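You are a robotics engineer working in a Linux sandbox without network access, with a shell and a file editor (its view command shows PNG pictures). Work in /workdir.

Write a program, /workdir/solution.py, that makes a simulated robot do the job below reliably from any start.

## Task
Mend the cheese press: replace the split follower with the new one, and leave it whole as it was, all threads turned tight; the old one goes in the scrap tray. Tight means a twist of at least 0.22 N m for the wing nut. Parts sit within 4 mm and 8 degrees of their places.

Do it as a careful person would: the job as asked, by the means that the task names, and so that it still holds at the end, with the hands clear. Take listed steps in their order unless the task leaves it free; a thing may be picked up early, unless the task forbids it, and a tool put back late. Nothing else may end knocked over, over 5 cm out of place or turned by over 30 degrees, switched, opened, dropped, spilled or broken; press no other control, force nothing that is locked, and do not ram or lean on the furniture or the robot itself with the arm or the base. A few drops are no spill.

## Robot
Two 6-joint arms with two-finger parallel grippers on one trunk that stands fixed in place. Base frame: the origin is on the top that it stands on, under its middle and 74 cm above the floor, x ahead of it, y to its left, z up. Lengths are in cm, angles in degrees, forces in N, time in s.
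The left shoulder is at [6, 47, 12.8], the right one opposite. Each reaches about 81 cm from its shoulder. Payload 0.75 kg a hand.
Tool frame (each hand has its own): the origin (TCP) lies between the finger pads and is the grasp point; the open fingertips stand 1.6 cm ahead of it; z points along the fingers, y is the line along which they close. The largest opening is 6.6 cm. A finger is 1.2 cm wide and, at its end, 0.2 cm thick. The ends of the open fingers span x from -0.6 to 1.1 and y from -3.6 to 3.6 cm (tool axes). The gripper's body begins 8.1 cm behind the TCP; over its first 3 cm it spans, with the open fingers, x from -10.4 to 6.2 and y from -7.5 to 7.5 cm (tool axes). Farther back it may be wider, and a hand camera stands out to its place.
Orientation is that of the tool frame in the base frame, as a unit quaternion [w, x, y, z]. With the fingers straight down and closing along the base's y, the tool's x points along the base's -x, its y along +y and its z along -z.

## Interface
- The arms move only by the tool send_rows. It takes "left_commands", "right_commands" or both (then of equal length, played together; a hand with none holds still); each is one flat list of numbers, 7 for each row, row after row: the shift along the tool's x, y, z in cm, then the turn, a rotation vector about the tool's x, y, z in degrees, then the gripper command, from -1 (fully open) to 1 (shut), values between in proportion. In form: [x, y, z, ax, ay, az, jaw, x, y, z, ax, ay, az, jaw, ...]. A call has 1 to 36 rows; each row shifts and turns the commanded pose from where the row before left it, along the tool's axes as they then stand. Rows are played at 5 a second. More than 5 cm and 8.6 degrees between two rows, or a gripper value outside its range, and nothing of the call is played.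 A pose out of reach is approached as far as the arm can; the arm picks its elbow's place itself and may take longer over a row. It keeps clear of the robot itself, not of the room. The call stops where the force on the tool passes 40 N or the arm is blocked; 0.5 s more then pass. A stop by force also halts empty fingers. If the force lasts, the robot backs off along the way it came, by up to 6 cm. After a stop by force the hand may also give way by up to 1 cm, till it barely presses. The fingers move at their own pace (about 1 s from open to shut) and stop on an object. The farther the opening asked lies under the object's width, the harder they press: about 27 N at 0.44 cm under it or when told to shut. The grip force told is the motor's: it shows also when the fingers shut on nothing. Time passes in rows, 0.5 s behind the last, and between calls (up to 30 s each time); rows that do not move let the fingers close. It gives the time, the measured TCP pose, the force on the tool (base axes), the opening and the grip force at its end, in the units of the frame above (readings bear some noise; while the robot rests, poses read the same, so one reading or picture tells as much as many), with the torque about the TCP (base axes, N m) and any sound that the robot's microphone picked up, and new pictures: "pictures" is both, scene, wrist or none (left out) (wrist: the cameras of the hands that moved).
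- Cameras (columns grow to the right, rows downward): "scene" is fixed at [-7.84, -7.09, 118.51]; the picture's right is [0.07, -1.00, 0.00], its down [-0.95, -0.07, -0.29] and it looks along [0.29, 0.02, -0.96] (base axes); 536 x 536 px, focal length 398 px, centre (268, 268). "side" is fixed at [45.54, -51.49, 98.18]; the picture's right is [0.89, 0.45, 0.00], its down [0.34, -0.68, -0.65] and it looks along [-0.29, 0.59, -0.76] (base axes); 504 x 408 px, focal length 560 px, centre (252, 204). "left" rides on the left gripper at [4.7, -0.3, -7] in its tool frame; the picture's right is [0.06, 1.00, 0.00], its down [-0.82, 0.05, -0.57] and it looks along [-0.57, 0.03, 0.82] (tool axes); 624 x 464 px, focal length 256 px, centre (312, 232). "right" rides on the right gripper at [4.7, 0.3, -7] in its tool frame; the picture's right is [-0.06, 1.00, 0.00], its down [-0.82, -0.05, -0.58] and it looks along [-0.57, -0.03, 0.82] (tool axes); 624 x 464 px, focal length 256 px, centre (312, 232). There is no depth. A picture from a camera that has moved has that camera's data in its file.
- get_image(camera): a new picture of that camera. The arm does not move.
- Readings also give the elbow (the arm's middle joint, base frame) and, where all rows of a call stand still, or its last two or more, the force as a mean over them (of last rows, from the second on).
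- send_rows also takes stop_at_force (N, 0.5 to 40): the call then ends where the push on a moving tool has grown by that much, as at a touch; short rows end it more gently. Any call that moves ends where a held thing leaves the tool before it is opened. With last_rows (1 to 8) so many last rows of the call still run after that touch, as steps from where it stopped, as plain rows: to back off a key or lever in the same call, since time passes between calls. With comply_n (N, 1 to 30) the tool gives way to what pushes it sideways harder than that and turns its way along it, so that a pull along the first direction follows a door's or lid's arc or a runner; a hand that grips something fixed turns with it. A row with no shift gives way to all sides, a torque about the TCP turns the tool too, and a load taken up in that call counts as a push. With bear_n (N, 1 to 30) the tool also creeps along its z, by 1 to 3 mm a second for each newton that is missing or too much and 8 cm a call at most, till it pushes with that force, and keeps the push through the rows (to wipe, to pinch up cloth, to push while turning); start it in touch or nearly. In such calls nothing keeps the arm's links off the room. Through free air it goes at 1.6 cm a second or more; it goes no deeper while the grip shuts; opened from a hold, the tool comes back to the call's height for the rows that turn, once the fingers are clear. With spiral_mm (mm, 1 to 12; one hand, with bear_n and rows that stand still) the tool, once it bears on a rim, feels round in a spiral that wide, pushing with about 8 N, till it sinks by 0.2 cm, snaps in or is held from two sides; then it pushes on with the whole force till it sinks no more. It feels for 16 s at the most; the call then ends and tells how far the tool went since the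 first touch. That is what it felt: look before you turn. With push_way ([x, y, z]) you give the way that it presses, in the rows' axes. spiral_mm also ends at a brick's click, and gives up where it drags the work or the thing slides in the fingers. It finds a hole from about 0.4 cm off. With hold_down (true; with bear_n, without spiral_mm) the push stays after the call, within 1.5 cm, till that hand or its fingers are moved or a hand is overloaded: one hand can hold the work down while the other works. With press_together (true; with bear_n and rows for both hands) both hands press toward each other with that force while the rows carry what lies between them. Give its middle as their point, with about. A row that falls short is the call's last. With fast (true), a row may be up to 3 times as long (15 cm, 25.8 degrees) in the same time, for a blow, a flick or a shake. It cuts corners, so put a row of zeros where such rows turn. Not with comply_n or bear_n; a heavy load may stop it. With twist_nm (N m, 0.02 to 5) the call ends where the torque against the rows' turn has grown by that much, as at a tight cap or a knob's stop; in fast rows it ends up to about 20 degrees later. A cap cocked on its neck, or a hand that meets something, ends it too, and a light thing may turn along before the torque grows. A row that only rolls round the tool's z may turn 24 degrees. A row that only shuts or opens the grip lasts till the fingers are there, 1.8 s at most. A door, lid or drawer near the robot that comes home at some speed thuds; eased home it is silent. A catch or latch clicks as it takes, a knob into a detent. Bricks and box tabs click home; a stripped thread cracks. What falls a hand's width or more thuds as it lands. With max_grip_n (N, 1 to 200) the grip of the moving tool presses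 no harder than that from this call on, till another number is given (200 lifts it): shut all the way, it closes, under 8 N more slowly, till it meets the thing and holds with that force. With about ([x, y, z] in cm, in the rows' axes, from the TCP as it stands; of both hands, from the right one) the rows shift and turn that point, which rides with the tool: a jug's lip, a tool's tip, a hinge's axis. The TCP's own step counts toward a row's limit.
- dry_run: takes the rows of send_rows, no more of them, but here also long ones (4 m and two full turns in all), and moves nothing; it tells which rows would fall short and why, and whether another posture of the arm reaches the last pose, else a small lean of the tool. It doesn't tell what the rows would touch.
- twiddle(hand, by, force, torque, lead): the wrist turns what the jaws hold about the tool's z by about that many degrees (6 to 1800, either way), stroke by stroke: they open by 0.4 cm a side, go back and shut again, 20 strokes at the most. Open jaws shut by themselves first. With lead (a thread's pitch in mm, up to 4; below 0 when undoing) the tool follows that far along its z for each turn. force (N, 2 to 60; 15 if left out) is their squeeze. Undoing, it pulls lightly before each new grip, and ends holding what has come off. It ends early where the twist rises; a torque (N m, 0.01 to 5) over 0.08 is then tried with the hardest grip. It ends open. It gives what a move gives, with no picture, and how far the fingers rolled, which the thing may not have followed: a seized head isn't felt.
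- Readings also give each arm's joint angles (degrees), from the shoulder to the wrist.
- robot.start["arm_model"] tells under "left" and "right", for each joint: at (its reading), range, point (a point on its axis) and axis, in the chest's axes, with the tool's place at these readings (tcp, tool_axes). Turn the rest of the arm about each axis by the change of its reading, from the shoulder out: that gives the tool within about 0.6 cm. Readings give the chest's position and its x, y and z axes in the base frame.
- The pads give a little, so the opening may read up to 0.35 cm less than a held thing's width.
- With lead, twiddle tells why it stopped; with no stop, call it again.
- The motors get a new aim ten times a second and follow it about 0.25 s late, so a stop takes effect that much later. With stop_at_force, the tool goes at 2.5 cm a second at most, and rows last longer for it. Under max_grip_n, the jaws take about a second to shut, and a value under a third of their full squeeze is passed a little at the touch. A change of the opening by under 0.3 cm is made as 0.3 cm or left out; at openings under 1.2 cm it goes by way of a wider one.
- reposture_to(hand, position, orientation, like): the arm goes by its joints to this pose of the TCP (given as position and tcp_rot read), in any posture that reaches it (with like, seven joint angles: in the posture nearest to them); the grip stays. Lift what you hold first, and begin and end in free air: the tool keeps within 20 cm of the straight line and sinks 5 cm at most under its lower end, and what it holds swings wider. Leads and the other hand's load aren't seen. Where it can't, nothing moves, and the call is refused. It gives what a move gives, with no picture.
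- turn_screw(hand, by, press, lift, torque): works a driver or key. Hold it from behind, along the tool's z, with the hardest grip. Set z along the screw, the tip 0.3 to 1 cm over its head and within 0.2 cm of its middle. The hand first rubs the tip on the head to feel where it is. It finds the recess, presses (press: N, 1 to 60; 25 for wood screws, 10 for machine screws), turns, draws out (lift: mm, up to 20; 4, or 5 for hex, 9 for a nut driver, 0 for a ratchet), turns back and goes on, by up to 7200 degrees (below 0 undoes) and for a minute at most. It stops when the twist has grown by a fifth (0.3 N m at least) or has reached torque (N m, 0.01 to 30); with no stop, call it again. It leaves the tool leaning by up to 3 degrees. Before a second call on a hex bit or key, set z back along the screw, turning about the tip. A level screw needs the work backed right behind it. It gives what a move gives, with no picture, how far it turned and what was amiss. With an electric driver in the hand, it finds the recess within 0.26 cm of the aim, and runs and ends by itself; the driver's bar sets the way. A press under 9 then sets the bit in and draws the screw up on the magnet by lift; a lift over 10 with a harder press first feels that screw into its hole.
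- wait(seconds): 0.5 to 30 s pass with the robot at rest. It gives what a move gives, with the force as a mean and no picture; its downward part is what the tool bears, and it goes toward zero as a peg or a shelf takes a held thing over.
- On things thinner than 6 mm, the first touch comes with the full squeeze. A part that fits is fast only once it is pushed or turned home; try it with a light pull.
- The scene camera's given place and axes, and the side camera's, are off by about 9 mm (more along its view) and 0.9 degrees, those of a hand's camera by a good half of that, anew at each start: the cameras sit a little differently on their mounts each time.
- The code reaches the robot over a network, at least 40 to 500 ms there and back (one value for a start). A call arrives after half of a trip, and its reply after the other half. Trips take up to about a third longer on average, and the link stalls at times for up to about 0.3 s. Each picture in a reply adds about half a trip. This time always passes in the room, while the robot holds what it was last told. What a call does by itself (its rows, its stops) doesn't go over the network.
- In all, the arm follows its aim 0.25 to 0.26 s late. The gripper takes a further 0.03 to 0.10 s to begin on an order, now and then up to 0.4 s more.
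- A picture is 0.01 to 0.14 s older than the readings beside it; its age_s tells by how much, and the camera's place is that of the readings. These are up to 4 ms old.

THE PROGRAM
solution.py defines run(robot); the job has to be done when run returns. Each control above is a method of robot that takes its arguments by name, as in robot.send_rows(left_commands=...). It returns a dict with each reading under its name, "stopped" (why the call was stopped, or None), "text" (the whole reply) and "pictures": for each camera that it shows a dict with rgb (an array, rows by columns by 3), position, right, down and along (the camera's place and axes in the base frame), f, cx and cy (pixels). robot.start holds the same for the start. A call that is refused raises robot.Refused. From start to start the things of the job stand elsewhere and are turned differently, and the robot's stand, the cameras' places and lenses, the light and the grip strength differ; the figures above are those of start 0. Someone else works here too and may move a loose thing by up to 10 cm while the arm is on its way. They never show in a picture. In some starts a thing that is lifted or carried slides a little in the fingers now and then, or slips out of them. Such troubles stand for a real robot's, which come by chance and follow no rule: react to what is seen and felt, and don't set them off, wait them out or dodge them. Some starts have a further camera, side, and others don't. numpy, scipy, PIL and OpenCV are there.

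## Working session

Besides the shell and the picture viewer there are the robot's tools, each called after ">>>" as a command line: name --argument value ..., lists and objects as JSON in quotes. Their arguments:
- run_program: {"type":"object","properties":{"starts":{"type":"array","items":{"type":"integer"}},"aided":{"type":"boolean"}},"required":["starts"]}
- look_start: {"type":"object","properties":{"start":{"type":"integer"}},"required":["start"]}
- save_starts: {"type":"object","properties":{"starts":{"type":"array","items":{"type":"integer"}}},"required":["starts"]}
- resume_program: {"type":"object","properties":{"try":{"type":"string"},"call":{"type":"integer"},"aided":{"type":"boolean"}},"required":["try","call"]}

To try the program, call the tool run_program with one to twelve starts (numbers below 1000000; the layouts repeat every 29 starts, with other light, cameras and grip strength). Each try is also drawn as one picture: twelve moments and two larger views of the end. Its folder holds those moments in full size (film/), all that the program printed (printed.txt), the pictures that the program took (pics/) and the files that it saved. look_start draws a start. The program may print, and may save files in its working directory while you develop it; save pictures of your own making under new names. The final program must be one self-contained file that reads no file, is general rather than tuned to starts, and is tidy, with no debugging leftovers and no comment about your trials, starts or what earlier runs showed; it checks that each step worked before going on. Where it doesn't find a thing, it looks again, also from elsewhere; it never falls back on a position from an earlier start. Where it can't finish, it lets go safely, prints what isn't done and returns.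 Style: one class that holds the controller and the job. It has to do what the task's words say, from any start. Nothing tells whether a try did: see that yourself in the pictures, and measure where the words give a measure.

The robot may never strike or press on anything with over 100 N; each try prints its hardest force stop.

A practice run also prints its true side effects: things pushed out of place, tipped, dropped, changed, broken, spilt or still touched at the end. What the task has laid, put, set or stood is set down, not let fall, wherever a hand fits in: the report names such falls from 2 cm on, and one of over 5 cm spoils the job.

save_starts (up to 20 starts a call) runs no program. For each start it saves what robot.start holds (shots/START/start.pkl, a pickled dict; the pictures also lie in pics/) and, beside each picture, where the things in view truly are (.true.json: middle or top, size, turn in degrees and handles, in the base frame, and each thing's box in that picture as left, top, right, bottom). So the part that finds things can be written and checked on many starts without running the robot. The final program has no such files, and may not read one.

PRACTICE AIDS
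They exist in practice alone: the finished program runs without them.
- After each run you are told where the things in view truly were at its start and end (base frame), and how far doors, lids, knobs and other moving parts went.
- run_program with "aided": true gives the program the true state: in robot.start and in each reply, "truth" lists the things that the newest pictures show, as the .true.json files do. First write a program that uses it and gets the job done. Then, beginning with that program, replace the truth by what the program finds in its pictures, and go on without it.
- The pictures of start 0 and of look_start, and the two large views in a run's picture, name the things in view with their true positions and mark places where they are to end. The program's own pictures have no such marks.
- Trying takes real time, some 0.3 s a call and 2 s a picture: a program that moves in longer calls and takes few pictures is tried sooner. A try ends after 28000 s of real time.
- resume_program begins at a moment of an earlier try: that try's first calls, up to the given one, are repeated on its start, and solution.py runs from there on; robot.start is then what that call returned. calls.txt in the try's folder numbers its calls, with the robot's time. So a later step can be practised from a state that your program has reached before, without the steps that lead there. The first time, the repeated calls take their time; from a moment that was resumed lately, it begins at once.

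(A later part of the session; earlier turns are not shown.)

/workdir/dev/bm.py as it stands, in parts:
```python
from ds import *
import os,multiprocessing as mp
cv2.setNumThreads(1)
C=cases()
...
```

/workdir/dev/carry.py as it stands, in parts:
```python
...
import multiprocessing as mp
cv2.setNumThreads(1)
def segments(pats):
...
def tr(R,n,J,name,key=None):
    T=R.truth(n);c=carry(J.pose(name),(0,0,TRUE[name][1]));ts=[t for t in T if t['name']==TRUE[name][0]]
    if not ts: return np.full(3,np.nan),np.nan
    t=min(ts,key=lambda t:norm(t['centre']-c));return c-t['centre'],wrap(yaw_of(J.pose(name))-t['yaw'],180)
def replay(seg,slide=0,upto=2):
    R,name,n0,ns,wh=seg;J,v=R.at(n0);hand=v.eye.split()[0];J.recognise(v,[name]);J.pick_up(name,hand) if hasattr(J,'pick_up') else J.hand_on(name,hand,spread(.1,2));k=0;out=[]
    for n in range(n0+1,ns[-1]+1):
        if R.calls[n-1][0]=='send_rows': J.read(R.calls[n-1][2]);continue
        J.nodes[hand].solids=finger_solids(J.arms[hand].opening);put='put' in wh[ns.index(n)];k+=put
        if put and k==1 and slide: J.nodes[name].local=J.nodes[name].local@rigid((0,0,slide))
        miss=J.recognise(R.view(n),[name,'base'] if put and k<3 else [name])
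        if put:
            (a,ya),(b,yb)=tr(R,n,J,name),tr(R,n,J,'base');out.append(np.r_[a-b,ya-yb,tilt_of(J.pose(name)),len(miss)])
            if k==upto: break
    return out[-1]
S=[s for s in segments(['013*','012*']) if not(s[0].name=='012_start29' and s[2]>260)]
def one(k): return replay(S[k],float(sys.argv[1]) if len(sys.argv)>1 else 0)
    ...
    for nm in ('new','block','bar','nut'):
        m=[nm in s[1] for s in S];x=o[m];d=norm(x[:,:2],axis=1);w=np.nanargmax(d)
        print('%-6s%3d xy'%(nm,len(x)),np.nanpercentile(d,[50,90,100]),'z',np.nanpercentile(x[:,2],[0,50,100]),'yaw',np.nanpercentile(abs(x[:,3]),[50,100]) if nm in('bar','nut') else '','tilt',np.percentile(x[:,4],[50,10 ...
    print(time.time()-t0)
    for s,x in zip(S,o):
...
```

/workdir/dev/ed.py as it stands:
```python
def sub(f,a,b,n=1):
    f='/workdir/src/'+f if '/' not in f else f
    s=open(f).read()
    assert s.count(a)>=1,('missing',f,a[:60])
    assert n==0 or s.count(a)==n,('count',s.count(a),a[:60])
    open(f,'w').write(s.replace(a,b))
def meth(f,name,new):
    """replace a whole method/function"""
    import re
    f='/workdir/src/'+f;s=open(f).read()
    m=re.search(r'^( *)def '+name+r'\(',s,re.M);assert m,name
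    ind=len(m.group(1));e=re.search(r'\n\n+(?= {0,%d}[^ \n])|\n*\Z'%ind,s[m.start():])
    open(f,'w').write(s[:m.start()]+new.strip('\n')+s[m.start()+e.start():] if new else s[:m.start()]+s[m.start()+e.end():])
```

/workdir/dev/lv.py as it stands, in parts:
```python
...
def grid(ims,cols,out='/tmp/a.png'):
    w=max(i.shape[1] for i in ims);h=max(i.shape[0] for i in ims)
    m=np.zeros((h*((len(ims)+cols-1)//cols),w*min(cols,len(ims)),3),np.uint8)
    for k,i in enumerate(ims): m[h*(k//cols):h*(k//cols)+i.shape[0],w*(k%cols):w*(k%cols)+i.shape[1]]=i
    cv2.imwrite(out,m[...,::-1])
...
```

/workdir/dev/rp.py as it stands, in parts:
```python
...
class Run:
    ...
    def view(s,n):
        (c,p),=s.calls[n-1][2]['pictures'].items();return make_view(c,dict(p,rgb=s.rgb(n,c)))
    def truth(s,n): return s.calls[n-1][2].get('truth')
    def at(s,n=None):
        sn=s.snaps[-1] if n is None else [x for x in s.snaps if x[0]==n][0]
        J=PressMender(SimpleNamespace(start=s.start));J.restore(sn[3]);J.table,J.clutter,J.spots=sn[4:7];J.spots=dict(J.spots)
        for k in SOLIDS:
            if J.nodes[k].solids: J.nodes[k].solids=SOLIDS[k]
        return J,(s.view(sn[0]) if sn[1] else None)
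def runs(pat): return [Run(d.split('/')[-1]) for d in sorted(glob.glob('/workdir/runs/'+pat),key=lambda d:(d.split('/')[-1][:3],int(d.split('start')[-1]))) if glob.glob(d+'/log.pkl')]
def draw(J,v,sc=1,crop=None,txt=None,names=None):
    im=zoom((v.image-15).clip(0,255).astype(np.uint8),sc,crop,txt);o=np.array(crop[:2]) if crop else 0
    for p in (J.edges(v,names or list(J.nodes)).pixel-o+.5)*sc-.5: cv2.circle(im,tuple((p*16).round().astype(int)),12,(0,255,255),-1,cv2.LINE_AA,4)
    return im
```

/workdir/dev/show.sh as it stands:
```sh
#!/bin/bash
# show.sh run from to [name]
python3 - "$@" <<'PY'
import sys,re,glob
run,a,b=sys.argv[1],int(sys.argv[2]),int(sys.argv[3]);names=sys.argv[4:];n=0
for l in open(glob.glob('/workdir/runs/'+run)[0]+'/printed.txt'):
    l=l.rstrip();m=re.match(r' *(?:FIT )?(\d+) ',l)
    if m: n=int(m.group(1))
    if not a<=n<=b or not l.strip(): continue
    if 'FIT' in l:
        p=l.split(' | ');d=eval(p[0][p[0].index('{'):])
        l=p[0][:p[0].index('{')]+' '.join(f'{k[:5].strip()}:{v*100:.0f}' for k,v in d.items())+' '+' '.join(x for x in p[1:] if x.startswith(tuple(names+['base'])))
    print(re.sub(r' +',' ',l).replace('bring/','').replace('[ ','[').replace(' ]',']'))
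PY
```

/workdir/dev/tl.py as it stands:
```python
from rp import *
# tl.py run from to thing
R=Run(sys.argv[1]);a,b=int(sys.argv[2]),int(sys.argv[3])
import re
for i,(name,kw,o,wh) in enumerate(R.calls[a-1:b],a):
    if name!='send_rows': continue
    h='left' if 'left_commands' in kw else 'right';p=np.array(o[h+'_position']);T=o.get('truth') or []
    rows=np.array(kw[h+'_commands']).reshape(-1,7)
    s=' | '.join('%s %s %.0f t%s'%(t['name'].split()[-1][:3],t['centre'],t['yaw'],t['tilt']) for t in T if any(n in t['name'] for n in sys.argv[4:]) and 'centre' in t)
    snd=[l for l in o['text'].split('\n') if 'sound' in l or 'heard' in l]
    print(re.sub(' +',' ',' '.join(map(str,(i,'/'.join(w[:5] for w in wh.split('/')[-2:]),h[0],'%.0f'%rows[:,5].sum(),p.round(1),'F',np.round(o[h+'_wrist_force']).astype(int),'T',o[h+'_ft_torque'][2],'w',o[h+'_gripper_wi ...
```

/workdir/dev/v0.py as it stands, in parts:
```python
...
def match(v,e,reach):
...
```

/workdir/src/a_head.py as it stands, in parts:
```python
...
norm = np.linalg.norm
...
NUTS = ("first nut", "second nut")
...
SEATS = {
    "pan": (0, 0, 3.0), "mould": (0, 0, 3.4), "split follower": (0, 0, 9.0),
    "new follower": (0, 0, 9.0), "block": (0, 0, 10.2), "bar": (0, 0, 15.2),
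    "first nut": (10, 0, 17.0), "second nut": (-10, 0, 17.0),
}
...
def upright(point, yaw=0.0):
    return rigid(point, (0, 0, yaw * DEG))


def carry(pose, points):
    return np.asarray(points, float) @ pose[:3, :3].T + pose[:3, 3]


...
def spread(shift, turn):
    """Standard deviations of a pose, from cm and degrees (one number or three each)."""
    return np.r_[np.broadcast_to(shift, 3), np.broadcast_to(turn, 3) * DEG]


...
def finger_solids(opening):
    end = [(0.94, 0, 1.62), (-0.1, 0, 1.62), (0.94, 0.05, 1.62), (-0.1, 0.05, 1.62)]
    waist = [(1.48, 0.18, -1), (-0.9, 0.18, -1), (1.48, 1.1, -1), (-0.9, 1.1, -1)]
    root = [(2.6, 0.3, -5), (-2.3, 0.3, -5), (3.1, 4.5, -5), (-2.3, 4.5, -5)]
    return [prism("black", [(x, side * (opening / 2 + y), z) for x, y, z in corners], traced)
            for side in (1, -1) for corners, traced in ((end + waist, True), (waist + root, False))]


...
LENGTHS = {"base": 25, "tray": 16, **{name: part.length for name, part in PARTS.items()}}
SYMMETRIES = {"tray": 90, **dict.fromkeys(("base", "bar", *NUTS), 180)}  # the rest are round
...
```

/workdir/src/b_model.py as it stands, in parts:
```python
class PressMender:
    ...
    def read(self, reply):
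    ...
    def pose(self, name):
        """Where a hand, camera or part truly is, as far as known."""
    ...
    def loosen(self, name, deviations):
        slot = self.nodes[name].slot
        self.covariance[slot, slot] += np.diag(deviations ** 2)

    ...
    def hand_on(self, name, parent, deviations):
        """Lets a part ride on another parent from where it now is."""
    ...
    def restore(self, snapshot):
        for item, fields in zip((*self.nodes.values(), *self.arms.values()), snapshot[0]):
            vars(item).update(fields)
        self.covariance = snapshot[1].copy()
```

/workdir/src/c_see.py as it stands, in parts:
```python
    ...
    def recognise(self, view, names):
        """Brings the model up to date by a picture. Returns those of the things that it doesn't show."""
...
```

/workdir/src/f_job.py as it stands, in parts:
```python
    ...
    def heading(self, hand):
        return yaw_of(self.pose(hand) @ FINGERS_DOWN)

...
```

```bash
cd /workdir/dev && python3 - <<'EOF'
from ed import *
f='/workdir/dev/carry.py'
sub(f,"S=[s for s in segments(['013*','012*']) if not(s[0].name=='012_start29' and s[2]>260)]","import os\nS=[s for s in segments(os.environ.get('P','013*').split()) if not(s[0].name=='013_start32' and s[2]==195)]")
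sub(f,"out.append(np.r_[a-b,ya-yb,","""
            if name in NUTS: # the stud is where the nut is once it is screwed on
                T=R.calls[min(ns[-1]+45,len(R.calls)-1)][2]['truth'];c=carry(J.pose('base'),np.add(SEATS[name],(0,0,1.2)));t=min([t['centre'] for t in T if t['name']=='wing nut'],key=lambda t:norm(t-c))
                d=np.subtract(*[[t['centre'] for t in TT if t['name']=='press base'][0] for TT in (T,R.truth(n))]);b=np.r_[(c-t+d)[:2],b[2]]
            out.append(np.r_[(a-b)@upright((0,0,0),J.heading(hand))[:3,:3],ya-yb,""")
sub(f,"tr(R,n,J,'base');\n","tr(R,n,J,'base')\n")
sub(f,"'z',np.nanpercentile","'mean',np.nanmean(x[:,:2],0),'sd',np.nanstd(x[:,:2],0),'z',np.nanpercentile")
EOF
export OMP_NUM_THREADS=1; python3 carry.py; python3 carry.py 0.5;  python3 carry.py 1.0
```

```text
new    10 xy [0.1  0.19 0.21] mean [0.06 0.  ] sd [0.09 0.07] z [0.   0.06 0.14] yaw  tilt [0.19 0.47] missing 0.0 ('013_start55', 254)
block  10 xy [0.07 0.12 0.19] mean [-0.01  0.02] sd [0.07 0.05] z [0.   0.19 0.32] yaw  tilt [0.24 1.73] missing 0.0 ('013_start30', 316)
bar     9 xy [0.14 0.2  0.2 ] mean [0.05 0.02] sd [0.13 0.04] z [0.03 0.12 0.18] yaw [0.1  0.93] tilt [0.26 0.34] missing 0.0 ('013_start41', 332)
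nut    18 xy [0.11 0.22 1.37] mean [0.01 0.06] sd [0.32 0.11] z [-0.05  0.12  0.26] yaw [0.36 0.64] tilt [0.17 0.41] missing 0.0 ('013_start39', 489)
36.699867963790894
013_start33 431 second nut [-0.15  0.15  0.07 -0.12  0.09  0.  ]
013_start34 432 first nut [-0.19  0.13  0.18  0.59  0.13  0.  ]
013_start39 489 second nut [ 1.29  0.44 -0.05  0.12  0.11  0.  ]
013_start41 332 bar [ 0.2  -0.03  0.05 -0.13  0.31  0.  ]
013_start55 254 new follower [  0.16  -0.13   0.05 -59.39   0.05   0.  ]
new    10 xy [0.12 0.22 0.29] mean [ 0.04 -0.02] sd [0.12 0.09] z [0.   0.07 0.16] yaw  tilt [0.35 0.52] missing 0.0 ('013_start32', 364)
block  10 xy [0.06 0.12 0.2 ] mean [-0.01  0.02] sd [0.07 0.05] z [0.02 0.19 0.27] yaw  tilt [0.26 1.68] missing 0.0 ('013_start30', 316)
bar     9 xy [0.13 0.2  0.21] mean [0.06 0.02] sd [0.12 0.04] z [0.04 0.14 0.19] yaw [0.1  0.89] tilt [0.34 0.4 ] missing 0.0 ('013_start50', 325)
nut    18 xy [0.12 0.24 1.33] mean [-0.    0.06] sd [0.32 0.11] z [0.   0.14 0.29] yaw [0.33 0.67] tilt [0.33 0.79] missing 0.0 ('013_start39', 489)
40.84738254547119
013_start32 364 new follower [ -0.22  -0.18   0.02 -47.58   0.3    0.  ]
013_start33 431 second nut [-0.16  0.16  0.1  -0.03  0.08  0.  ]
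013_start34 432 first nut [-0.24  0.14  0.26  0.51  0.67  0.  ]
013_start39 489 second nut [1.26 0.44 0.   0.11 0.79 0.  ]
013_start50 325 bar [ 0.21 -0.01  0.14  0.02  0.33  0.  ]
013_start55 254 new follower [  0.17  -0.13   0.06 -59.39   0.32   0.  ]
new    10 xy [0.1  0.22 0.28] mean [0.08 0.01] sd [0.1  0.07] z [-0.02  0.07  0.14] yaw  tilt [0.21 0.54] missing 1.0 ('013_start32', 364)
block  10 xy [0.05 0.12 0.2 ] mean [-0.02  0.02] sd [0.06 0.05] z [0.02 0.19 0.3 ] yaw  tilt [0.17 0.58] missing 0.0 ('013_start30', 316)
bar     9 xy [0.15 0.2  0.21] mean [0.05 0.02] sd [0.13 0.04] z [0.01 0.12 0.19] yaw [0.08 0.95] tilt [0.21 0.34] missing 0.0 ('013_start41', 332)
nut    18 xy [0.12 0.21 1.34] mean [0.   0.06] sd [0.32 0.11] z [-0.01  0.14  0.31] yaw [0.28 0.65] tilt [0.37 0.99] missing 0.0 ('013_start39', 489)
60.538427114486694
013_start32 364 new follower [  0.27   0.07   0.11 -47.64   0.49   1.  ]
013_start33 431 second nut [-0.16  0.15  0.09 -0.14  0.31  0.  ]
013_start39 489 second nut [ 1.26  0.44 -0.    0.1   0.81  0.  ]
013_start41 332 bar [ 0.21 -0.03  0.05 -0.13  0.34  0.  ]
013_start55 254 new follower [  0.17  -0.13   0.05 -59.38   0.11   0.  ]
```

```bash
cd /workdir/dev && python3 - <<'EOF'
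from ed import *
f='/workdir/dev/carry.py'
sub(f,"R,name,n0,ns,wh=seg;J,v=R.at(n0);hand=v.eye.split()[0];J.recognise(v,[name]);J.pick_up(name,hand) if hasattr(J,'pick_up') else J.hand_on(name,hand,spread(.1,2));k=0;out=[]",
"""R,name,n0,ns,wh=seg;all_=[s[0] for s in R.snaps];nA=all_[all_.index(n0)-2];J,v=R.at(nA);hand=v.eye.split()[0];k=0;out=[];hist=[]
    def note(n): hist.append((tr(R,n,J,name)[0]@upright((0,0,0),J.heading(hand))[:3,:3])[[0,2]])
    for n in range(nA,n0+1):
        if R.calls[n-1][0]=='send_rows': J.read(R.calls[n-1][2]);continue
        J.nodes[hand].solids=finger_solids(J.arms[hand].opening)
        if n==n0: J.loosen(name, spread((E('GX',.15) if name in SYMMETRIES else .1, 0.15, 0.01), (0.1, 0.1, 35/LENGTHS[name])))
        J.recognise(R.view(n),[name])
    J.hand_on(name,hand,spread(E('HO',.1),2));hist=[J.nodes[name].local[[0,2],3]]""")
sub(f,"        if put:\n","        hist.append(J.nodes[name].local[[0,2],3])\n        if put:\n")
sub(f,"    return out[-1]","    if E('V',0): print(R.name,name,np.array(hist).T.ravel(),out[-1][:3])\n    return out[-1]")
sub(f,"cv2.setNumThreads(1)","cv2.setNumThreads(1);import os\ndef E(k,d): return float(os.environ.get(k,d))")
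sub(f,"if not(s[0].name=='013_start32' and s[2]==195)]","if (s[0].name,s[2]) not in (('013_start32',195),('013_start39',489)) and any(k in s[1] for k in os.environ.get('N','b n').split())]")
sub(f,"        m=[nm in s[1] for s in S];","        m=[nm in s[1] for s in S]\n        if not any(m): continue\n        ")
EOF
export OMP_NUM_THREADS=1; N=bar V=1 python3 carry.py; N=bar V=1 GX=.03 HO=.02 python3 carry.py;  N="nut new blo" python3 carry.py; N="nut new blo" GX=.03 HO=.02 python3 carry.py
```

```text
013_start29 bar [0.38 0.38 0.39 0.4  1.93 1.92 1.92 1.9 ] [0.16 0.02 0.15]
013_start30 bar [0.41 0.39 0.38 0.37 2.   1.99 2.01 2.01] [-0.15  0.02  0.12]
013_start41 bar [0.43 0.43 0.44 0.43 1.85 1.82 1.8  1.81] [ 0.2  -0.04  0.05]
013_start50 bar [0.45 0.41 0.4  0.4  2.07 2.08 2.07 2.07] [ 0.2  -0.01  0.12]
013_start31 bar [0.38 0.33 0.32 0.31 2.04 2.02 2.   2.  ] [0.03 0.02 0.18]
013_start33 bar [0.35 0.34 0.34 0.35 1.95 1.98 1.96 1.95] [-0.05  0.11  0.02]
013_start34 bar [0.36 0.39 0.38 0.38 1.94 1.94 1.93 1.93] [0.02 0.06 0.03]
013_start39 bar [0.52 0.52 0.5  0.49 1.91 1.92 1.92 1.91] [-0.13 -0.01  0.11]
013_start55 bar [0.47 0.47 0.47 0.46 1.95 1.95 1.94 1.94] [ 0.14 -0.02  0.16]
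bar     9 xy [0.14 0.2  0.2 ] mean [0.05 0.02] sd [0.13 0.04] z [0.02 0.12 0.18] yaw [0.09 0.93] tilt [0.25 0.34] missing 0.0 ('013_start50', 325)
15.264915466308594
013_start41 332 bar [ 0.2  -0.04  0.05 -0.13  0.32  0.  ]
013_start50 325 bar [ 0.2  -0.01  0.12  0.02  0.34  0.  ]
013_start29 bar [0.39 0.39 0.4  0.4  1.92 1.92 1.93 1.9 ] [0.16 0.02 0.16]
013_start30 bar [0.45 0.43 0.42 0.41 2.   1.99 2.   2.  ] [-0.19  0.02  0.13]
013_start41 bar [0.44 0.45 0.45 0.44 1.85 1.81 1.81 1.81] [ 0.19 -0.04  0.05]
013_start50 bar [0.45 0.43 0.43 0.42 2.07 2.08 2.08 2.08] [ 0.18 -0.01  0.12]
013_start31 bar [0.39 0.36 0.35 0.34 2.04 2.02 2.   2.  ] [-0.    0.02  0.18]
013_start33 bar [0.36 0.35 0.35 0.36 1.95 1.98 1.96 1.95] [-0.06  0.11  0.03]
013_start34 bar [0.39 0.4  0.4  0.4  1.94 1.93 1.93 1.93] [0.01 0.06 0.03]
013_start39 bar [0.53 0.52 0.51 0.51 1.91 1.92 1.92 1.92] [-0.14 -0.01  0.11]
013_start55 bar [0.46 0.46 0.46 0.45 1.95 1.95 1.94 1.94] [ 0.14 -0.01  0.16]
bar     9 xy [0.14 0.19 0.19] mean [0.03 0.02] sd [0.13 0.04] z [0.03 0.12 0.18] yaw [0.09 0.92] tilt [0.21 0.29] missing 0.0 ('013_start41', 332)
14.749958276748657
new    10 xy [0.1  0.19 0.21] mean [0.06 0.  ] sd [0.09 0.07] z [0.   0.06 0.14] yaw  tilt [0.18 0.48] missing 0.0 ('013_start55', 254)
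block  10 xy [0.07 0.12 0.19] mean [-0.01  0.02] sd [0.07 0.05] z [0.   0.19 0.32] yaw  tilt [0.25 1.72] missing 0.0 ('013_start30', 316)
nut    17 xy [0.11 0.17 0.21] mean [-0.06  0.04] sd [0.08 0.06] z [-0.01  0.12  0.26] yaw [0.35 0.66] tilt [0.24 0.63] missing 0.0 ('013_start33', 431)
43.33253049850464
013_start33 431 second nut [-0.15  0.15  0.07 -0.1   0.13  0.  ]
013_start55 254 new follower [  0.16  -0.13   0.05 -59.39   0.07   0.  ]
new    10 xy [0.1  0.19 0.21] mean [0.06 0.  ] sd [0.09 0.07] z [0.   0.06 0.14] yaw  tilt [0.2  0.49] missing 0.0 ('013_start55', 254)
block  10 xy [0.07 0.12 0.19] mean [-0.02  0.02] sd [0.07 0.05] z [-0.    0.21  0.32] yaw  tilt [0.31 1.96] missing 0.0 ('013_start30', 316)
nut    17 xy [0.11 0.17 0.21] mean [-0.06  0.04] sd [0.08 0.06] z [-0.01  0.12  0.26] yaw [0.31 0.65] tilt [0.29 0.53] missing 0.0 ('013_start33', 431)
47.64593529701233
013_start33 431 second nut [-0.15  0.15  0.08 -0.1   0.2   0.  ]
013_start55 254 new follower [  0.16  -0.13   0.05 -59.39   0.06   0.  ]
```

```bash
cd /workdir/dev && ./show.sh 013_start41 331 352 bar; ./tl.py 2>/dev/null; python3 tl.py 013_start41 335 350 bar base; python3 - <<'EOF'
from rp import *
ims=[]
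for r,n in (('013_start41',339),('013_start50',332)):
    R=Run(r);n=[s[0] for s in R.snaps if s[0]>=n-1][0];J,v=R.at(n);J.restore(R.after[n]);ims.append(draw(J,v,1,None,f'{r} {n}'))
grid(ims,2)
EOF
```

```text
331 t640 take/grip r 2 [37.08 -12.48 1.56] F [-5.5 -6.3 -0.5] Tz 0.03 w 3.12
 FIT 332 take bar:66 base:22 mould:0 pan:5 right:49 tray:0 bar [0.32 -0.15 -0.06] y-0.7 base [0.06 0.21 -0.05] y-0.7
333 t642 take/rise/move r 6 [37.13 -12.58 3.3] F [-0.7 -1.7 -3.8] Tz -0.02 w 3.12
 FIT 334 take bar:70 base:47 mould:0 pan:35 right:55 split:25 tray:14 bar [0.32 -0.16 0.01] y-0.5 base [0.05 0.18 -0.05] y-0.8
335 t648 put/reach/travel r 22 [18.65 -4.85 21.67] F [0.3 -0.6 -4.] Tz -0.01 w 3.12
 FIT 336 put bar:78 base:67 mould:73 new f:30 pan:58 right:78 secon:81 split:93 tray:84 bar [0.11 0.4 0.05] y-1.2 tilt 0.5/1 base [0.17 0.2 -0.05] y-0.7
337 t650 put/settle/move r 3 [18.76 -4.87 20.37] F [-1.9 -5.8 -7.4] Tz 0.01 w 3.12
 SETTLED [0.02 -0. -0.12] [0.03 0.32 0.01]
 FIT 338 put bar:78 base:77 mould:87 new f:33 pan:35 right:78 secon:81 split:95 tray:83 bar [0.19 0.4 -0.] y-0.7 base [0.22 0.2 -0.05] y-0.6
339 t652 put/settle/move r 3 [18.83 -4.78 20.11] F [0.3 1.5 -3.] Tz 0.01 w 3.12
340 t654 put/settle/move r 3 [18.85 -4.96 20.02] F [0.8 4.8 -0.7] Tz -0.01 w 3.12
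341 t655 put/settle/move r 3 [18.83 -4.87 20.16] F [0.1 -0.7 -2.6] Tz 0.02 w 3.12
342 t656 put/settle/move r 3 [18.75 -4.87 20.18] F [1.2 3.5 -1.3] Tz -0.01 w 3.12
 SETTLED [-0.03 0.01 0.09] [-0.01 -0.05 -0.05]
343 t658 put/move r 6 [18.76 -4.84 19.7] F [0.3 1.6 -0.4] Tz 0.0 w 3.12 STOP stopped in row 4 (right hand): the force on the tool changed by as much as was asked; the commanded pose now l
 FIT 344 put bar:78 base:77 mould:81 new f:42 pan:56 right:75 secon:60 split:78 tray:75 bar [0.2 0.35 0.01] y-0.5 base [0.22 0.19 -0.05] y-0.5
345 t662 put/move r 11 [18.65 -4.93 16.52] F [2.2 6.1 2.] Tz -0.03 w 3.12 STOP stopped in row 11 (right hand): the force on the tool changed by as much as was asked; the commanded pose now
 FIT 346 put bar:89 base:65 block:58 mould:78 new f:27 pan:54 right:81 split:89 tray:74 bar [0.2 0.31 0.04] y-0.5 base [0.26 0.18 -0.05] y-0.4
347 t664 put/grip r 2 [18.7 -4.96 16.51] F [2.1 7.3 1.8] Tz 0.03 w 5.6
348 t666 put/rise/move r 5 [18.84 -5.04 19.64] F [1.3 4. -0.7] Tz -0.03 w 5.6
 FIT 349 put bar:74 base:77 block:68 first:85 mould:71 new f:43 pan:86 right:92 secon:80 split:95 tray:84 bar [0.18 0.31 0.] y-0.4 base [0.22 0.19 -0.05] y-0.4
350 t669 take/grip l 2 [29.07 47.07 31.3] F [-2.5 -0.2 -1.9] Tz 0.0 w 4.44
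351 t675 take/reach/rest/travel r 26 [30.58 -47.49 31.27] F [1.6 0. 0.1] Tz -0.02 w 5.6
352 t679 take/reach/travel l 14 [24.03 38.27 8.85] F [-0.1 -1. 2.6] Tz -0.04 w 4.44
335 reach/trave r -16 [18.6 -4.8 21.7] F [0 -1 -4] T -0.01 w 3.12 | bas [19.0 -6.1 9.3] -71 t0 | bar [19.0 -6.3 21.2] -71 t1 
337 settl/move r -1 [18.8 -4.9 20.4] F [-2 -6 -7] T 0.01 w 3.12 | bas [19.0 -6.1 9.3] -71 t0 | bar [19.0 -6.3 20.0] -71 t0 
339 settl/move r -0 [18.8 -4.8 20.1] F [0 2 -3] T 0.01 w 3.12 | bas [19.0 -6.1 9.3] -71 t0 | bar [19.1 -6.1 19.7] -71 t0 
340 settl/move r 0 [18.8 -5. 20. ] F [1 5 -1] T -0.01 w 3.12 | bas [19.0 -6.1 9.3] -71 t0 | bar [19.1 -6.3 19.6] -71 t0 
341 settl/move r 0 [18.8 -4.9 20.2] F [0 -1 -3] T 0.02 w 3.12 | bas [19.0 -6.1 9.3] -71 t0 | bar [19.1 -6.2 19.7] -71 t0 
342 settl/move r 0 [18.8 -4.9 20.2] F [1 4 -1] T -0.01 w 3.12 | bas [19.0 -6.1 9.3] -71 t0 | bar [19.0 -6.2 19.7] -71 t0 
343 put/move r -0 [18.8 -4.8 19.7] F [0 2 0] T 0.0 w 3.12 | bas [19.0 -6.1 9.3] -71 t0 | bar [19.0 -6.2 19.3] -71 t0 stopped in row 4 (right hand): the force on the tool changed by as much as was asked; the 
345 put/move r -0 [18.6 -4.9 16.5] F [2 6 2] T -0.03 w 3.12 | bas [19.0 -6.1 9.3] -71 t0 | bar [18.9 -6.2 16.1] -71 t0 stopped in row 11 (right hand): the force on the tool changed by as much as was asked; the
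347 put/grip r 0 [18.7 -5. 16.5] F [2 7 2] T 0.03 w 5.6 | bas [19.0 -6.1 9.3] -71 t0 | bar [18.9 -6.2 16.1] -71 t0 
348 rise/move r 0 [18.8 -5. 19.6] F [1 4 -1] T -0.03 w 5.6 | bas [19.0 -6.1 9.3] -71 t0 | bar [18.9 -6.2 16.1] -71 t0 
350 take/grip l 0 [29.1 47.1 31.3] F [-2 0 -2] T 0.0 w 4.44 | bas [19.0 -6.1 9.3] -71 t0 | bar [18.9 -6.2 16.1] -71 t0 Traceback (most recent call last):
  File "<stdin>", line 4, in <module>
KeyError: 338
```

View /tmp/a.png

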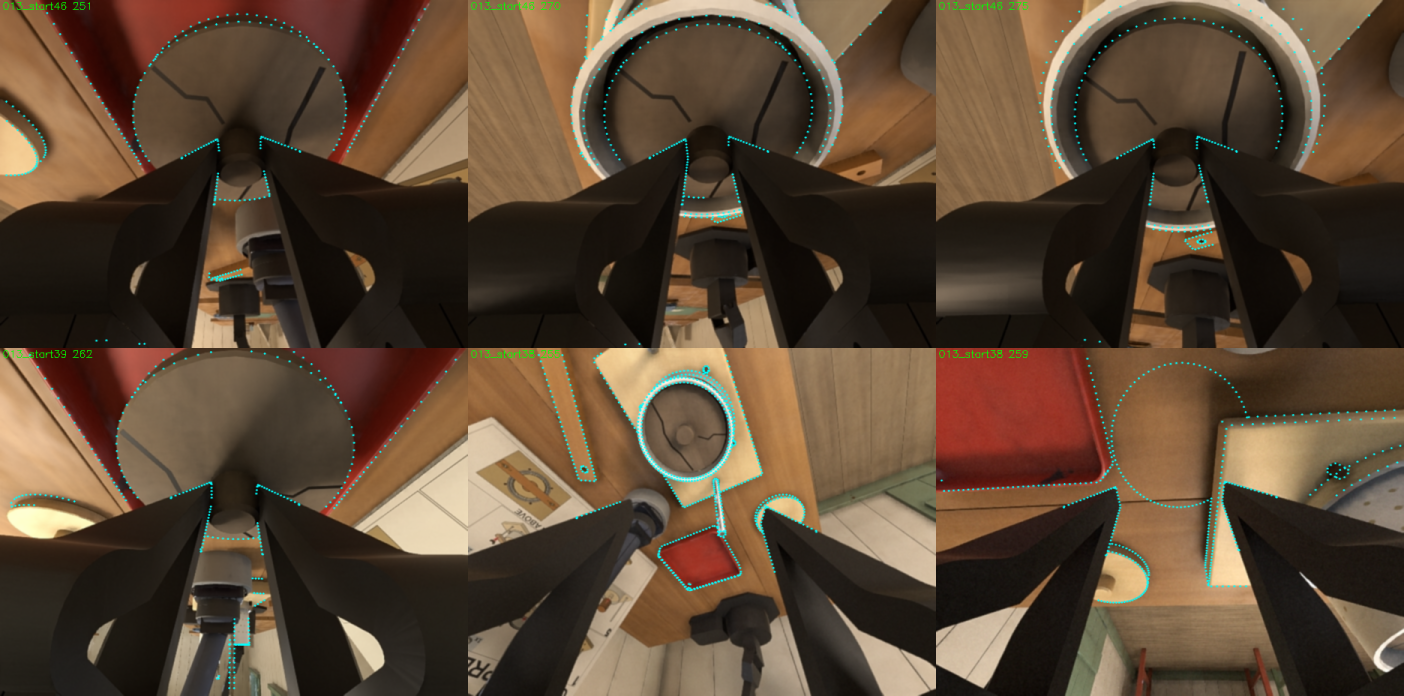

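```bash
cd /workdir/dev && python3 - <<'EOF'
from rp import *
ims=[]
for r,n in (('013_start41',338),('013_start50',331)):
    R=Run(r);n=[s[0] for s in R.snaps if s[0]>=n][0];J,v=R.at(n);J.recognise(v,['bar']);ims.append(draw(J,v,2,(130,0,494,464),f'{r} {n}'))
grid(ims,2)
EOF
```

```text
(no output)
```

View /tmp/a.png

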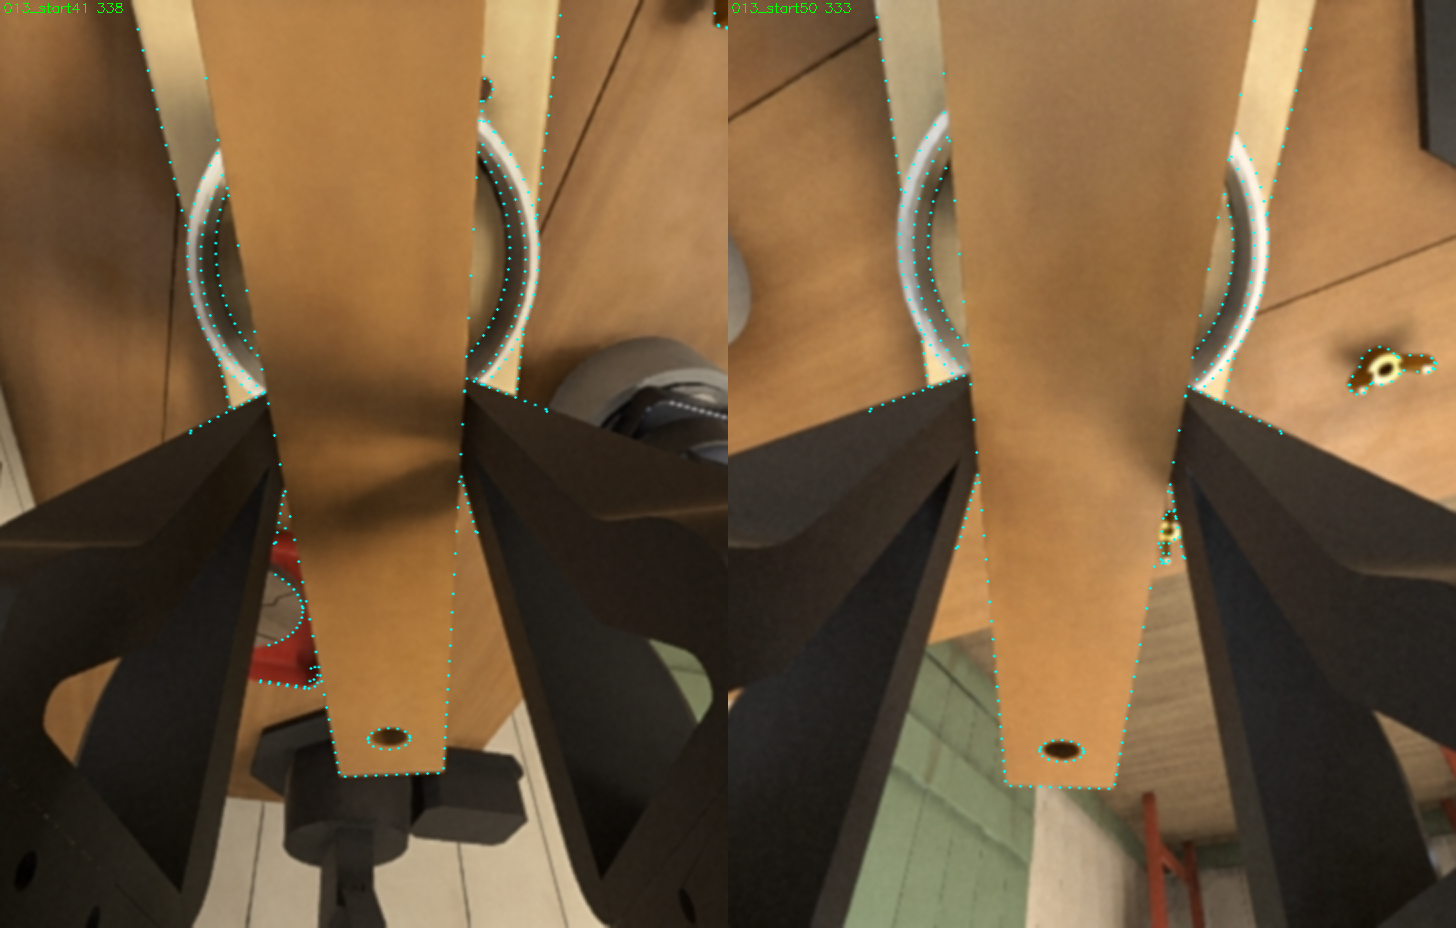

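```bash
cd /workdir/dev && cat > mould.py <<'EOF'
from rp import *
for R in runs(sys.argv[1]):
    last={};s=''
    for i,(name,kw,o,wh) in enumerate(R.calls,1):
        T=o.get('truth')
        if name!='send_rows' or not T: continue
        B=[t for t in T if t['name']=='press base']
        if not B: continue
        for t in T:
            if t['name'] in('cheese mould','press base','whey pan','new follower','pusher block'):
                c=np.array(t['centre'][:2])-(B[0]['centre'][:2] if t['name']!='press base' else 0)
                if t['name'] in('new follower','pusher block') and (norm(c)>1 or abs(t['centre'][2]-{'n':10.5,'p':12.7}[t['name'][0]])>.15): continue
                l=last.setdefault(t['name'],c if t['name']=='press base' else 0*c)
                if norm(c-l)>.15: s+=' | %d %s %s %s'%(i,'/'.join(w[:4] for w in wh.split('/')[-3:]),t['name'].split()[1][:4],(c-l if t['name']=='press base' else c).round(1));last[t['name']]=c
    print(R.name,s)
EOF
python3 mould.py '013*'
```

```text
013_start29  | 430 brin/put/move foll [ 0.  -0.2] | 430 brin/put/move bloc [ 0.  -0.2] | 566 turn/stro/roll base [0.  0.2]
013_start30  | 287 back/rise/move moul [ 0.  -0.2] | 332 brin/put/move foll [ 0.  -0.3] | 332 brin/put/move bloc [ 0.1 -0.4]
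013_start31  | 349 brin/put/move bloc [ 0.  -0.2] | 473 brin/put/move foll [-0.1 -0.2]
013_start32 
013_start33  | 292 brin/put/move foll [0.  0.2] | 292 brin/put/move bloc [0.1 0.2]
013_start34  | 360 brin/put/move foll [0.2 0.2]
013_start38  | 266 back/grip base [0.2 0.4]
013_start39  | 360 brin/put/move foll [0.  0.2]
013_start41 
013_start46  | 274 put/reac/trav moul [0.  0.4]
013_start50  | 499 turn/stro/roll base [0.  0.2]
013_start55  | 42 turn/stro/grip base [-0.1  0.2]
```

```bash
cd /workdir/dev && python3 tl.py 013_start30 280 300 "new f" mould; ./show.sh 013_start30 320 334 block new; python3 tl.py 013_start30 326 334 "new f" mould block base;  python3 tl.py 013_start33 284 293 "new f" block base
```

```text
281 put/move r -0 [19.6 11.3 14.5] F [0 -7 -4] T 0.06 w 2.06 | mou [19.6 11.6 7.4] 93 t0 | fol [19.6 11.4 12.7] 36 t0 stopped in row 3 (right hand): the force on the tool changed by as much as was asked; the 
283 put/move r 0 [19.7 11.3 14.2] F [0 2 -2] T 0.02 w 2.06 | mou [19.6 11.6 7.4] 93 t0 | fol [19.6 11.5 12.4] 36 t0 stopped in row 2 (right hand): the force on the tool changed by as much as was asked; the 
285 put/move r -0 [19.6 11.2 13.7] F [0 1 -3] T 0.03 w 2.06 | mou [19.6 11.6 7.4] 93 t0 | fol [19.5 11.4 11.9] 36 t0 stopped in row 2 (right hand): the force on the tool changed by as much as was asked; the 
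287 rise/move r 0 [19.6 11.1 17.6] F [3 15 4] T -0.03 w 2.06 | mou [19.6 11.4 7.4] 93 t0 | fol [19.6 11.3 15.9] 35 t1 
288 reach/trave r -0 [19.9 11.3 16.6] F [-1 -5 -4] T -0.01 w 2.06 | mou [19.6 11.4 7.4] 93 t0 | fol [19.8 11.4 14.8] 39 t0 
290 settl/move r 0 [19.8 11.3 15.2] F [4 23 3] T -0.02 w 2.06 | mou [19.6 11.4 7.4] 93 t0 | fol [19.7 11.5 13.5] 39 t0 
291 settl/move r 0 [19.8 11.1 15.5] F [-2 -11 -7] T 0.07 w 2.06 | mou [19.6 11.4 7.4] 93 t0 | fol [19.7 11.2 13.7] 39 t1 
292 settl/move r -0 [19.6 11.3 15.8] F [0 -2 -1] T 0.0 w 2.06 | mou [19.6 11.4 7.4] 93 t0 | fol [19.5 11.5 14.0] 39 t0 
293 settl/move r 0 [19.6 11.2 15.4] F [-1 -4 -3] T -0.09 w 2.06 | mou [19.6 11.4 7.4] 93 t0 | fol [19.5 11.4 13.6] 39 t0 
295 settl/move r -0 [19.6 11.2 15. ] F [2 12 1] T -0.01 w 2.06 | mou [19.6 11.4 7.4] 93 t0 | fol [19.5 11.4 13.2] 40 t0 
296 settl/move r 0 [19.5 11. 15.1] F [-1 -3 -4] T -0.02 w 2.06 | mou [19.6 11.4 7.4] 93 t0 | fol [19.4 11.2 13.3] 39 t1 
297 settl/move r 0 [19.5 11. 15.1] F [-3 -11 -6] T 0.04 w 2.06 | mou [19.6 11.4 7.4] 93 t0 | fol [19.4 11.2 13.3] 39 t1 
298 settl/move r 0 [19.6 11.2 15.1] F [2 8 1] T -0.04 w 2.06 | mou [19.6 11.4 7.4] 93 t0 | fol [19.5 11.4 13.4] 39 t0 
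299 settl/move r -0 [19.7 11.2 15.1] F [4 20 3] T 0.01 w 2.06 | mou [19.6 11.4 7.4] 93 t0 | fol [19.6 11.4 13.3] 40 t0 
300 settl/move r 0 [19.6 11. 14.8] F [-1 -7 -6] T 0.02 w 2.06 | mou [19.6 11.4 7.4] 93 t0 | fol [19.5 11.1 13.1] 39 t1 
 FIT 320 put base:65 block:57 left:70 mould:90 new f:29 pan:29 base [0.18 -0.24 -0.04] y0.9 block [0.26 -0.02 0.13] tilt 0.4/1 new follower [0.24 0.02 -0.02]
 SEARCH 320 put/search_nearby block 0.53 | block [0.25 -0.01 0.14] tilt 0.4/1 | base [0.18 -0.24 -0.04] y0.9
321 t552 put/settle/move l 3 [19.97 10.91 16.96] F [0.3 -1. -2.9] Tz 0.02 w 4.65
322 t554 put/settle/move l 3 [19.97 10.92 16.99] F [2.5 -9.3 0.5] Tz 0.06 w 4.65
323 t555 put/settle/move l 3 [19.96 10.95 17.3] F [0.8 -3.8 0.3] Tz 0.01 w 4.65
 SETTLED [0.05 0.02 0.03] [0.02 -0.02 -0.42]
 FIT 324 put base:65 block:60 left:73 mould:93 new f:30 pan:41 base [0.18 -0.21 -0.04] y1.0 block [0.22 -0.02 0.15] tilt 0.1/2 new follower [0.23 0.04 -0.02]
325 t557 put/settle/move l 3 [20.02 11.06 16.87] F [0.5 0.3 -2.4] Tz -0.04 w 4.65
326 t558 put/settle/move l 3 [19.87 11.04 16.89] F [-1.1 2.7 -3.3] Tz 0.02 w 4.65
327 t559 put/settle/move l 3 [19.87 11.03 16.89] F [-3. 5.2 -4.8] Tz 0.05 w 4.65
328 t560 put/settle/move l 3 [19.98 10.97 16.73] F [0. -1. -1.2] Tz -0.01 w 4.65
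329 t562 put/settle/move l 3 [19.97 10.99 16.75] F [3.9 -10.3 2.4] Tz -0.03 w 4.65
 SETTLED [0.04 -0.01 -0.08] [-0.02 0.07 -0.01]
330 t563 put/move l 5 [19.94 11. 16.18] F [-1.2 3.4 -3.5] Tz 0.01 w 4.65
 FIT 331 put base:71 block:53 left:68 mould:92 new f:41 pan:35 base [0.14 -0.21 -0.04] y0.9 block [0.2 0.02 0.16] tilt 0.2/2 new follower [0.2 0.03 -0.02]
 SEARCH 331 put/search_nearby block 0.53 | block [0.29 -0.05 0.05] tilt 2.5/2 | base [0.14 -0.21 -0.04] y0.9
332 t567 put/move l 7 [20.03 10.77 14.78] F [1.8 -4. 0.7] Tz 0.02 w 4.65 STOP stopped in row 7 (left hand): the force on the tool changed by as much as was asked; the commanded pose now li
 FIT 333 put base:65 block:55 left:69 mould:37 new f:83 base [0.18 -0.36 -0.04] y0.9 block [0.12 0.08 0.21] tilt 0.2/1 new follower [0.23 0.08 -0.03]
 SEARCH 333 put/search_nearby block 0.59 | block [0.17 0.05 0.18] tilt 1.6/1 | base [0.18 -0.36 -0.04] y0.9
334 t570 put/grip l 2 [20.03 10.79 14.78] F [2.8 -8.7 1.6] Tz -0.02 w 6.58
326 settl/move l -0 [19.9 11. 16.9] F [-1 3 -3] T 0.02 w 4.65 | bas [19.6 11.6 9.3] 93 t0 | mou [19.6 11.4 7.4] 93 t0 | fol [19.6 11.5 10.5] 39 t0 | blo [19.5 11.5 14.8] 106 t2 
327 settl/move l -0 [19.9 11. 16.9] F [-3 5 -5] T 0.05 w 4.65 | bas [19.6 11.6 9.3] 93 t0 | mou [19.6 11.4 7.4] 93 t0 | fol [19.6 11.5 10.5] 39 t0 | blo [19.5 11.4 14.8] 106 t2 
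328 settl/move l -0 [20. 11. 16.7] F [0 -1 -1] T -0.01 w 4.65 | bas [19.6 11.6 9.3] 93 t0 | mou [19.6 11.4 7.4] 93 t0 | fol [19.6 11.5 10.5] 39 t0 | blo [19.6 11.4 14.7] 106 t2 
329 settl/move l -0 [20. 11. 16.8] F [4 -10 2] T -0.03 w 4.65 | bas [19.6 11.6 9.3] 93 t0 | mou [19.6 11.4 7.4] 93 t0 | fol [19.6 11.5 10.5] 39 t0 | blo [19.6 11.4 14.7] 106 t2 
330 put/move l 0 [19.9 11. 16.2] F [-1 3 -4] T 0.01 w 4.65 | bas [19.6 11.6 9.3] 93 t0 | mou [19.6 11.4 7.4] 93 t0 | fol [19.6 11.5 10.5] 39 t0 | blo [19.6 11.4 14.1] 106 t2 
332 put/move l 0 [20. 10.8 14.8] F [2 -4 1] T 0.02 w 4.65 | bas [19.6 11.6 9.3] 93 t0 | mou [19.6 11.4 7.4] 93 t0 | fol [19.6 11.3 10.5] 40 t0 | blo [19.7 11.2 12.7] 106 t1 stopped in row 7 (left hand): the force on the tool changed by as much as was asked; the c
334 put/grip l 0 [20. 10.8 14.8] F [3 -9 2] T -0.02 w 6.58 | bas [19.6 11.6 9.3] 93 t0 | mou [19.6 11.4 7.4] 93 t0 | fol [19.6 11.3 10.5] 40 t0 | blo [19.7 11.2 12.7] 107 t0 
284 reach/trave r -46 [17.6 -6. 18.1] F [1 4 0] T -0.01 w 4.64 | bas [17.8 -5.9 9.3] -88 t0 | fol [17.8 -5.8 10.5] 124 t0 | blo [17.8 -6.0 16.0] -91 t1 
286 settl/move r 0 [17.8 -5.8 17.2] F [-2 -8 -5] T 0.0 w 4.64 | bas [17.8 -5.9 9.3] -88 t0 | fol [17.8 -5.8 10.5] 124 t0 | blo [17.9 -5.9 15.1] -91 t0 
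287 settl/move r -0 [17.7 -5.7 17.3] F [0 -1 -1] T -0.03 w 4.64 | bas [17.8 -5.9 9.3] -88 t0 | fol [17.8 -5.8 10.5] 124 t0 | blo [17.8 -5.8 15.1] -91 t0 
289 settl/move r 0 [17.6 -5.8 17. ] F [-2 -7 -4] T -0.06 w 4.64 | bas [17.8 -5.9 9.3] -88 t0 | fol [17.8 -5.8 10.5] 124 t0 | blo [17.8 -5.8 14.8] -91 t0 
290 put/move r 0 [17.6 -5.9 16.1] F [-2 -8 -3] T 0.02 w 4.64 | bas [17.8 -5.9 9.3] -88 t0 | fol [17.8 -5.8 10.5] 124 t0 | blo [17.8 -5.9 13.9] -91 t0 stopped in row 6 (right hand): the force on the tool changed by as much as was asked; the 
292 put/move r 0 [17.7 -5.7 14.8] F [1 4 5] T -0.03 w 4.64 | bas [17.8 -5.9 9.3] -88 t0 | fol [17.8 -5.7 10.5] 124 t0 | blo [17.9 -5.7 12.7] -91 t0 
```

```bash
cd /workdir/dev && cat > st.py <<'EOF'
from rp import *
import re
o=[]
for R in runs(sys.argv[1]):
    k=0
    for l in open(R.dir+'/printed.txt'):
        m=re.match(r'(\d+) t\d+ (\S+)',l)
        if m:
            n=int(m.group(1));k=k+1 if 'settle' in m.group(2) else 0
        elif 'SETTLED' in l:
            e=np.array(re.findall(r'-?\d+\.\d*(?:e-\d+)?',l),float);c=R.calls[n-1];h='left' if 'left_commands' in c[1] else 'right'
            if k: o.append((c[2][h+'_joint angles'][3],k,norm(e[:2]),abs(e[2]),'put' in c[3],'take' in c[3]))
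            k=0
        elif 'FIT' in l: k=0
o=np.array(o)
for sel,nm in ((o[:,4]>0,'put'),(o[:,5]>0,'take'),(o[:,4:].sum(1)==0,'nut')):
  for a,b in ((0,45),(45,55),(55,65),(65,80),(80,100),(100,125),(125,180)):
    x=o[(o[:,0]>=a)&(o[:,0]<b)&sel]
    if len(x): print(nm,a,b,len(x),'iters',x[:,1].mean().round(1),x[:,1].max(),'xy',np.percentile(x[:,2],[50,90,100]),'z',np.percentile(x[:,3],[50,100]))
EOF
python3 st.py '01[23]*'; ls; grep -l STICTION *.py
```

```text
bm.py
build.sh
carry.py
crops.py
ds.py
e1.py
e2.py
e3.py
e4.py
ed.py
ev.py
exp_base.py
fing0.py
fing1.py
harness.py
inh.py
lv.py
mont.py
mould.py
nutlog.py
ov.py
plot.py
rp.py
show.sh
st.py
t0.py
t1.py
t10.py
t11.py
t12.py
t13.py
t14.py
t15.py
t16.py
t17.py
t18.py
t2.py
t3.py
t4.py
t5.py
t6.py
t7.py
t8.py
t9.py
tl.py
tq.py
tx.py
v0.py
worst.py
x1.py
x2.pyTraceback (most recent call last):
  File "/workdir/dev/st.py", line 12, in <module>
    if k: o.append((c[2][h+'_joint angles'][3],k,norm(e[:2]),abs(e[2]),'put' in c[3],'take' in c[3]))
                                                                 ~^^^
IndexError: index 2 is out of bounds for axis 0 with size 0
```

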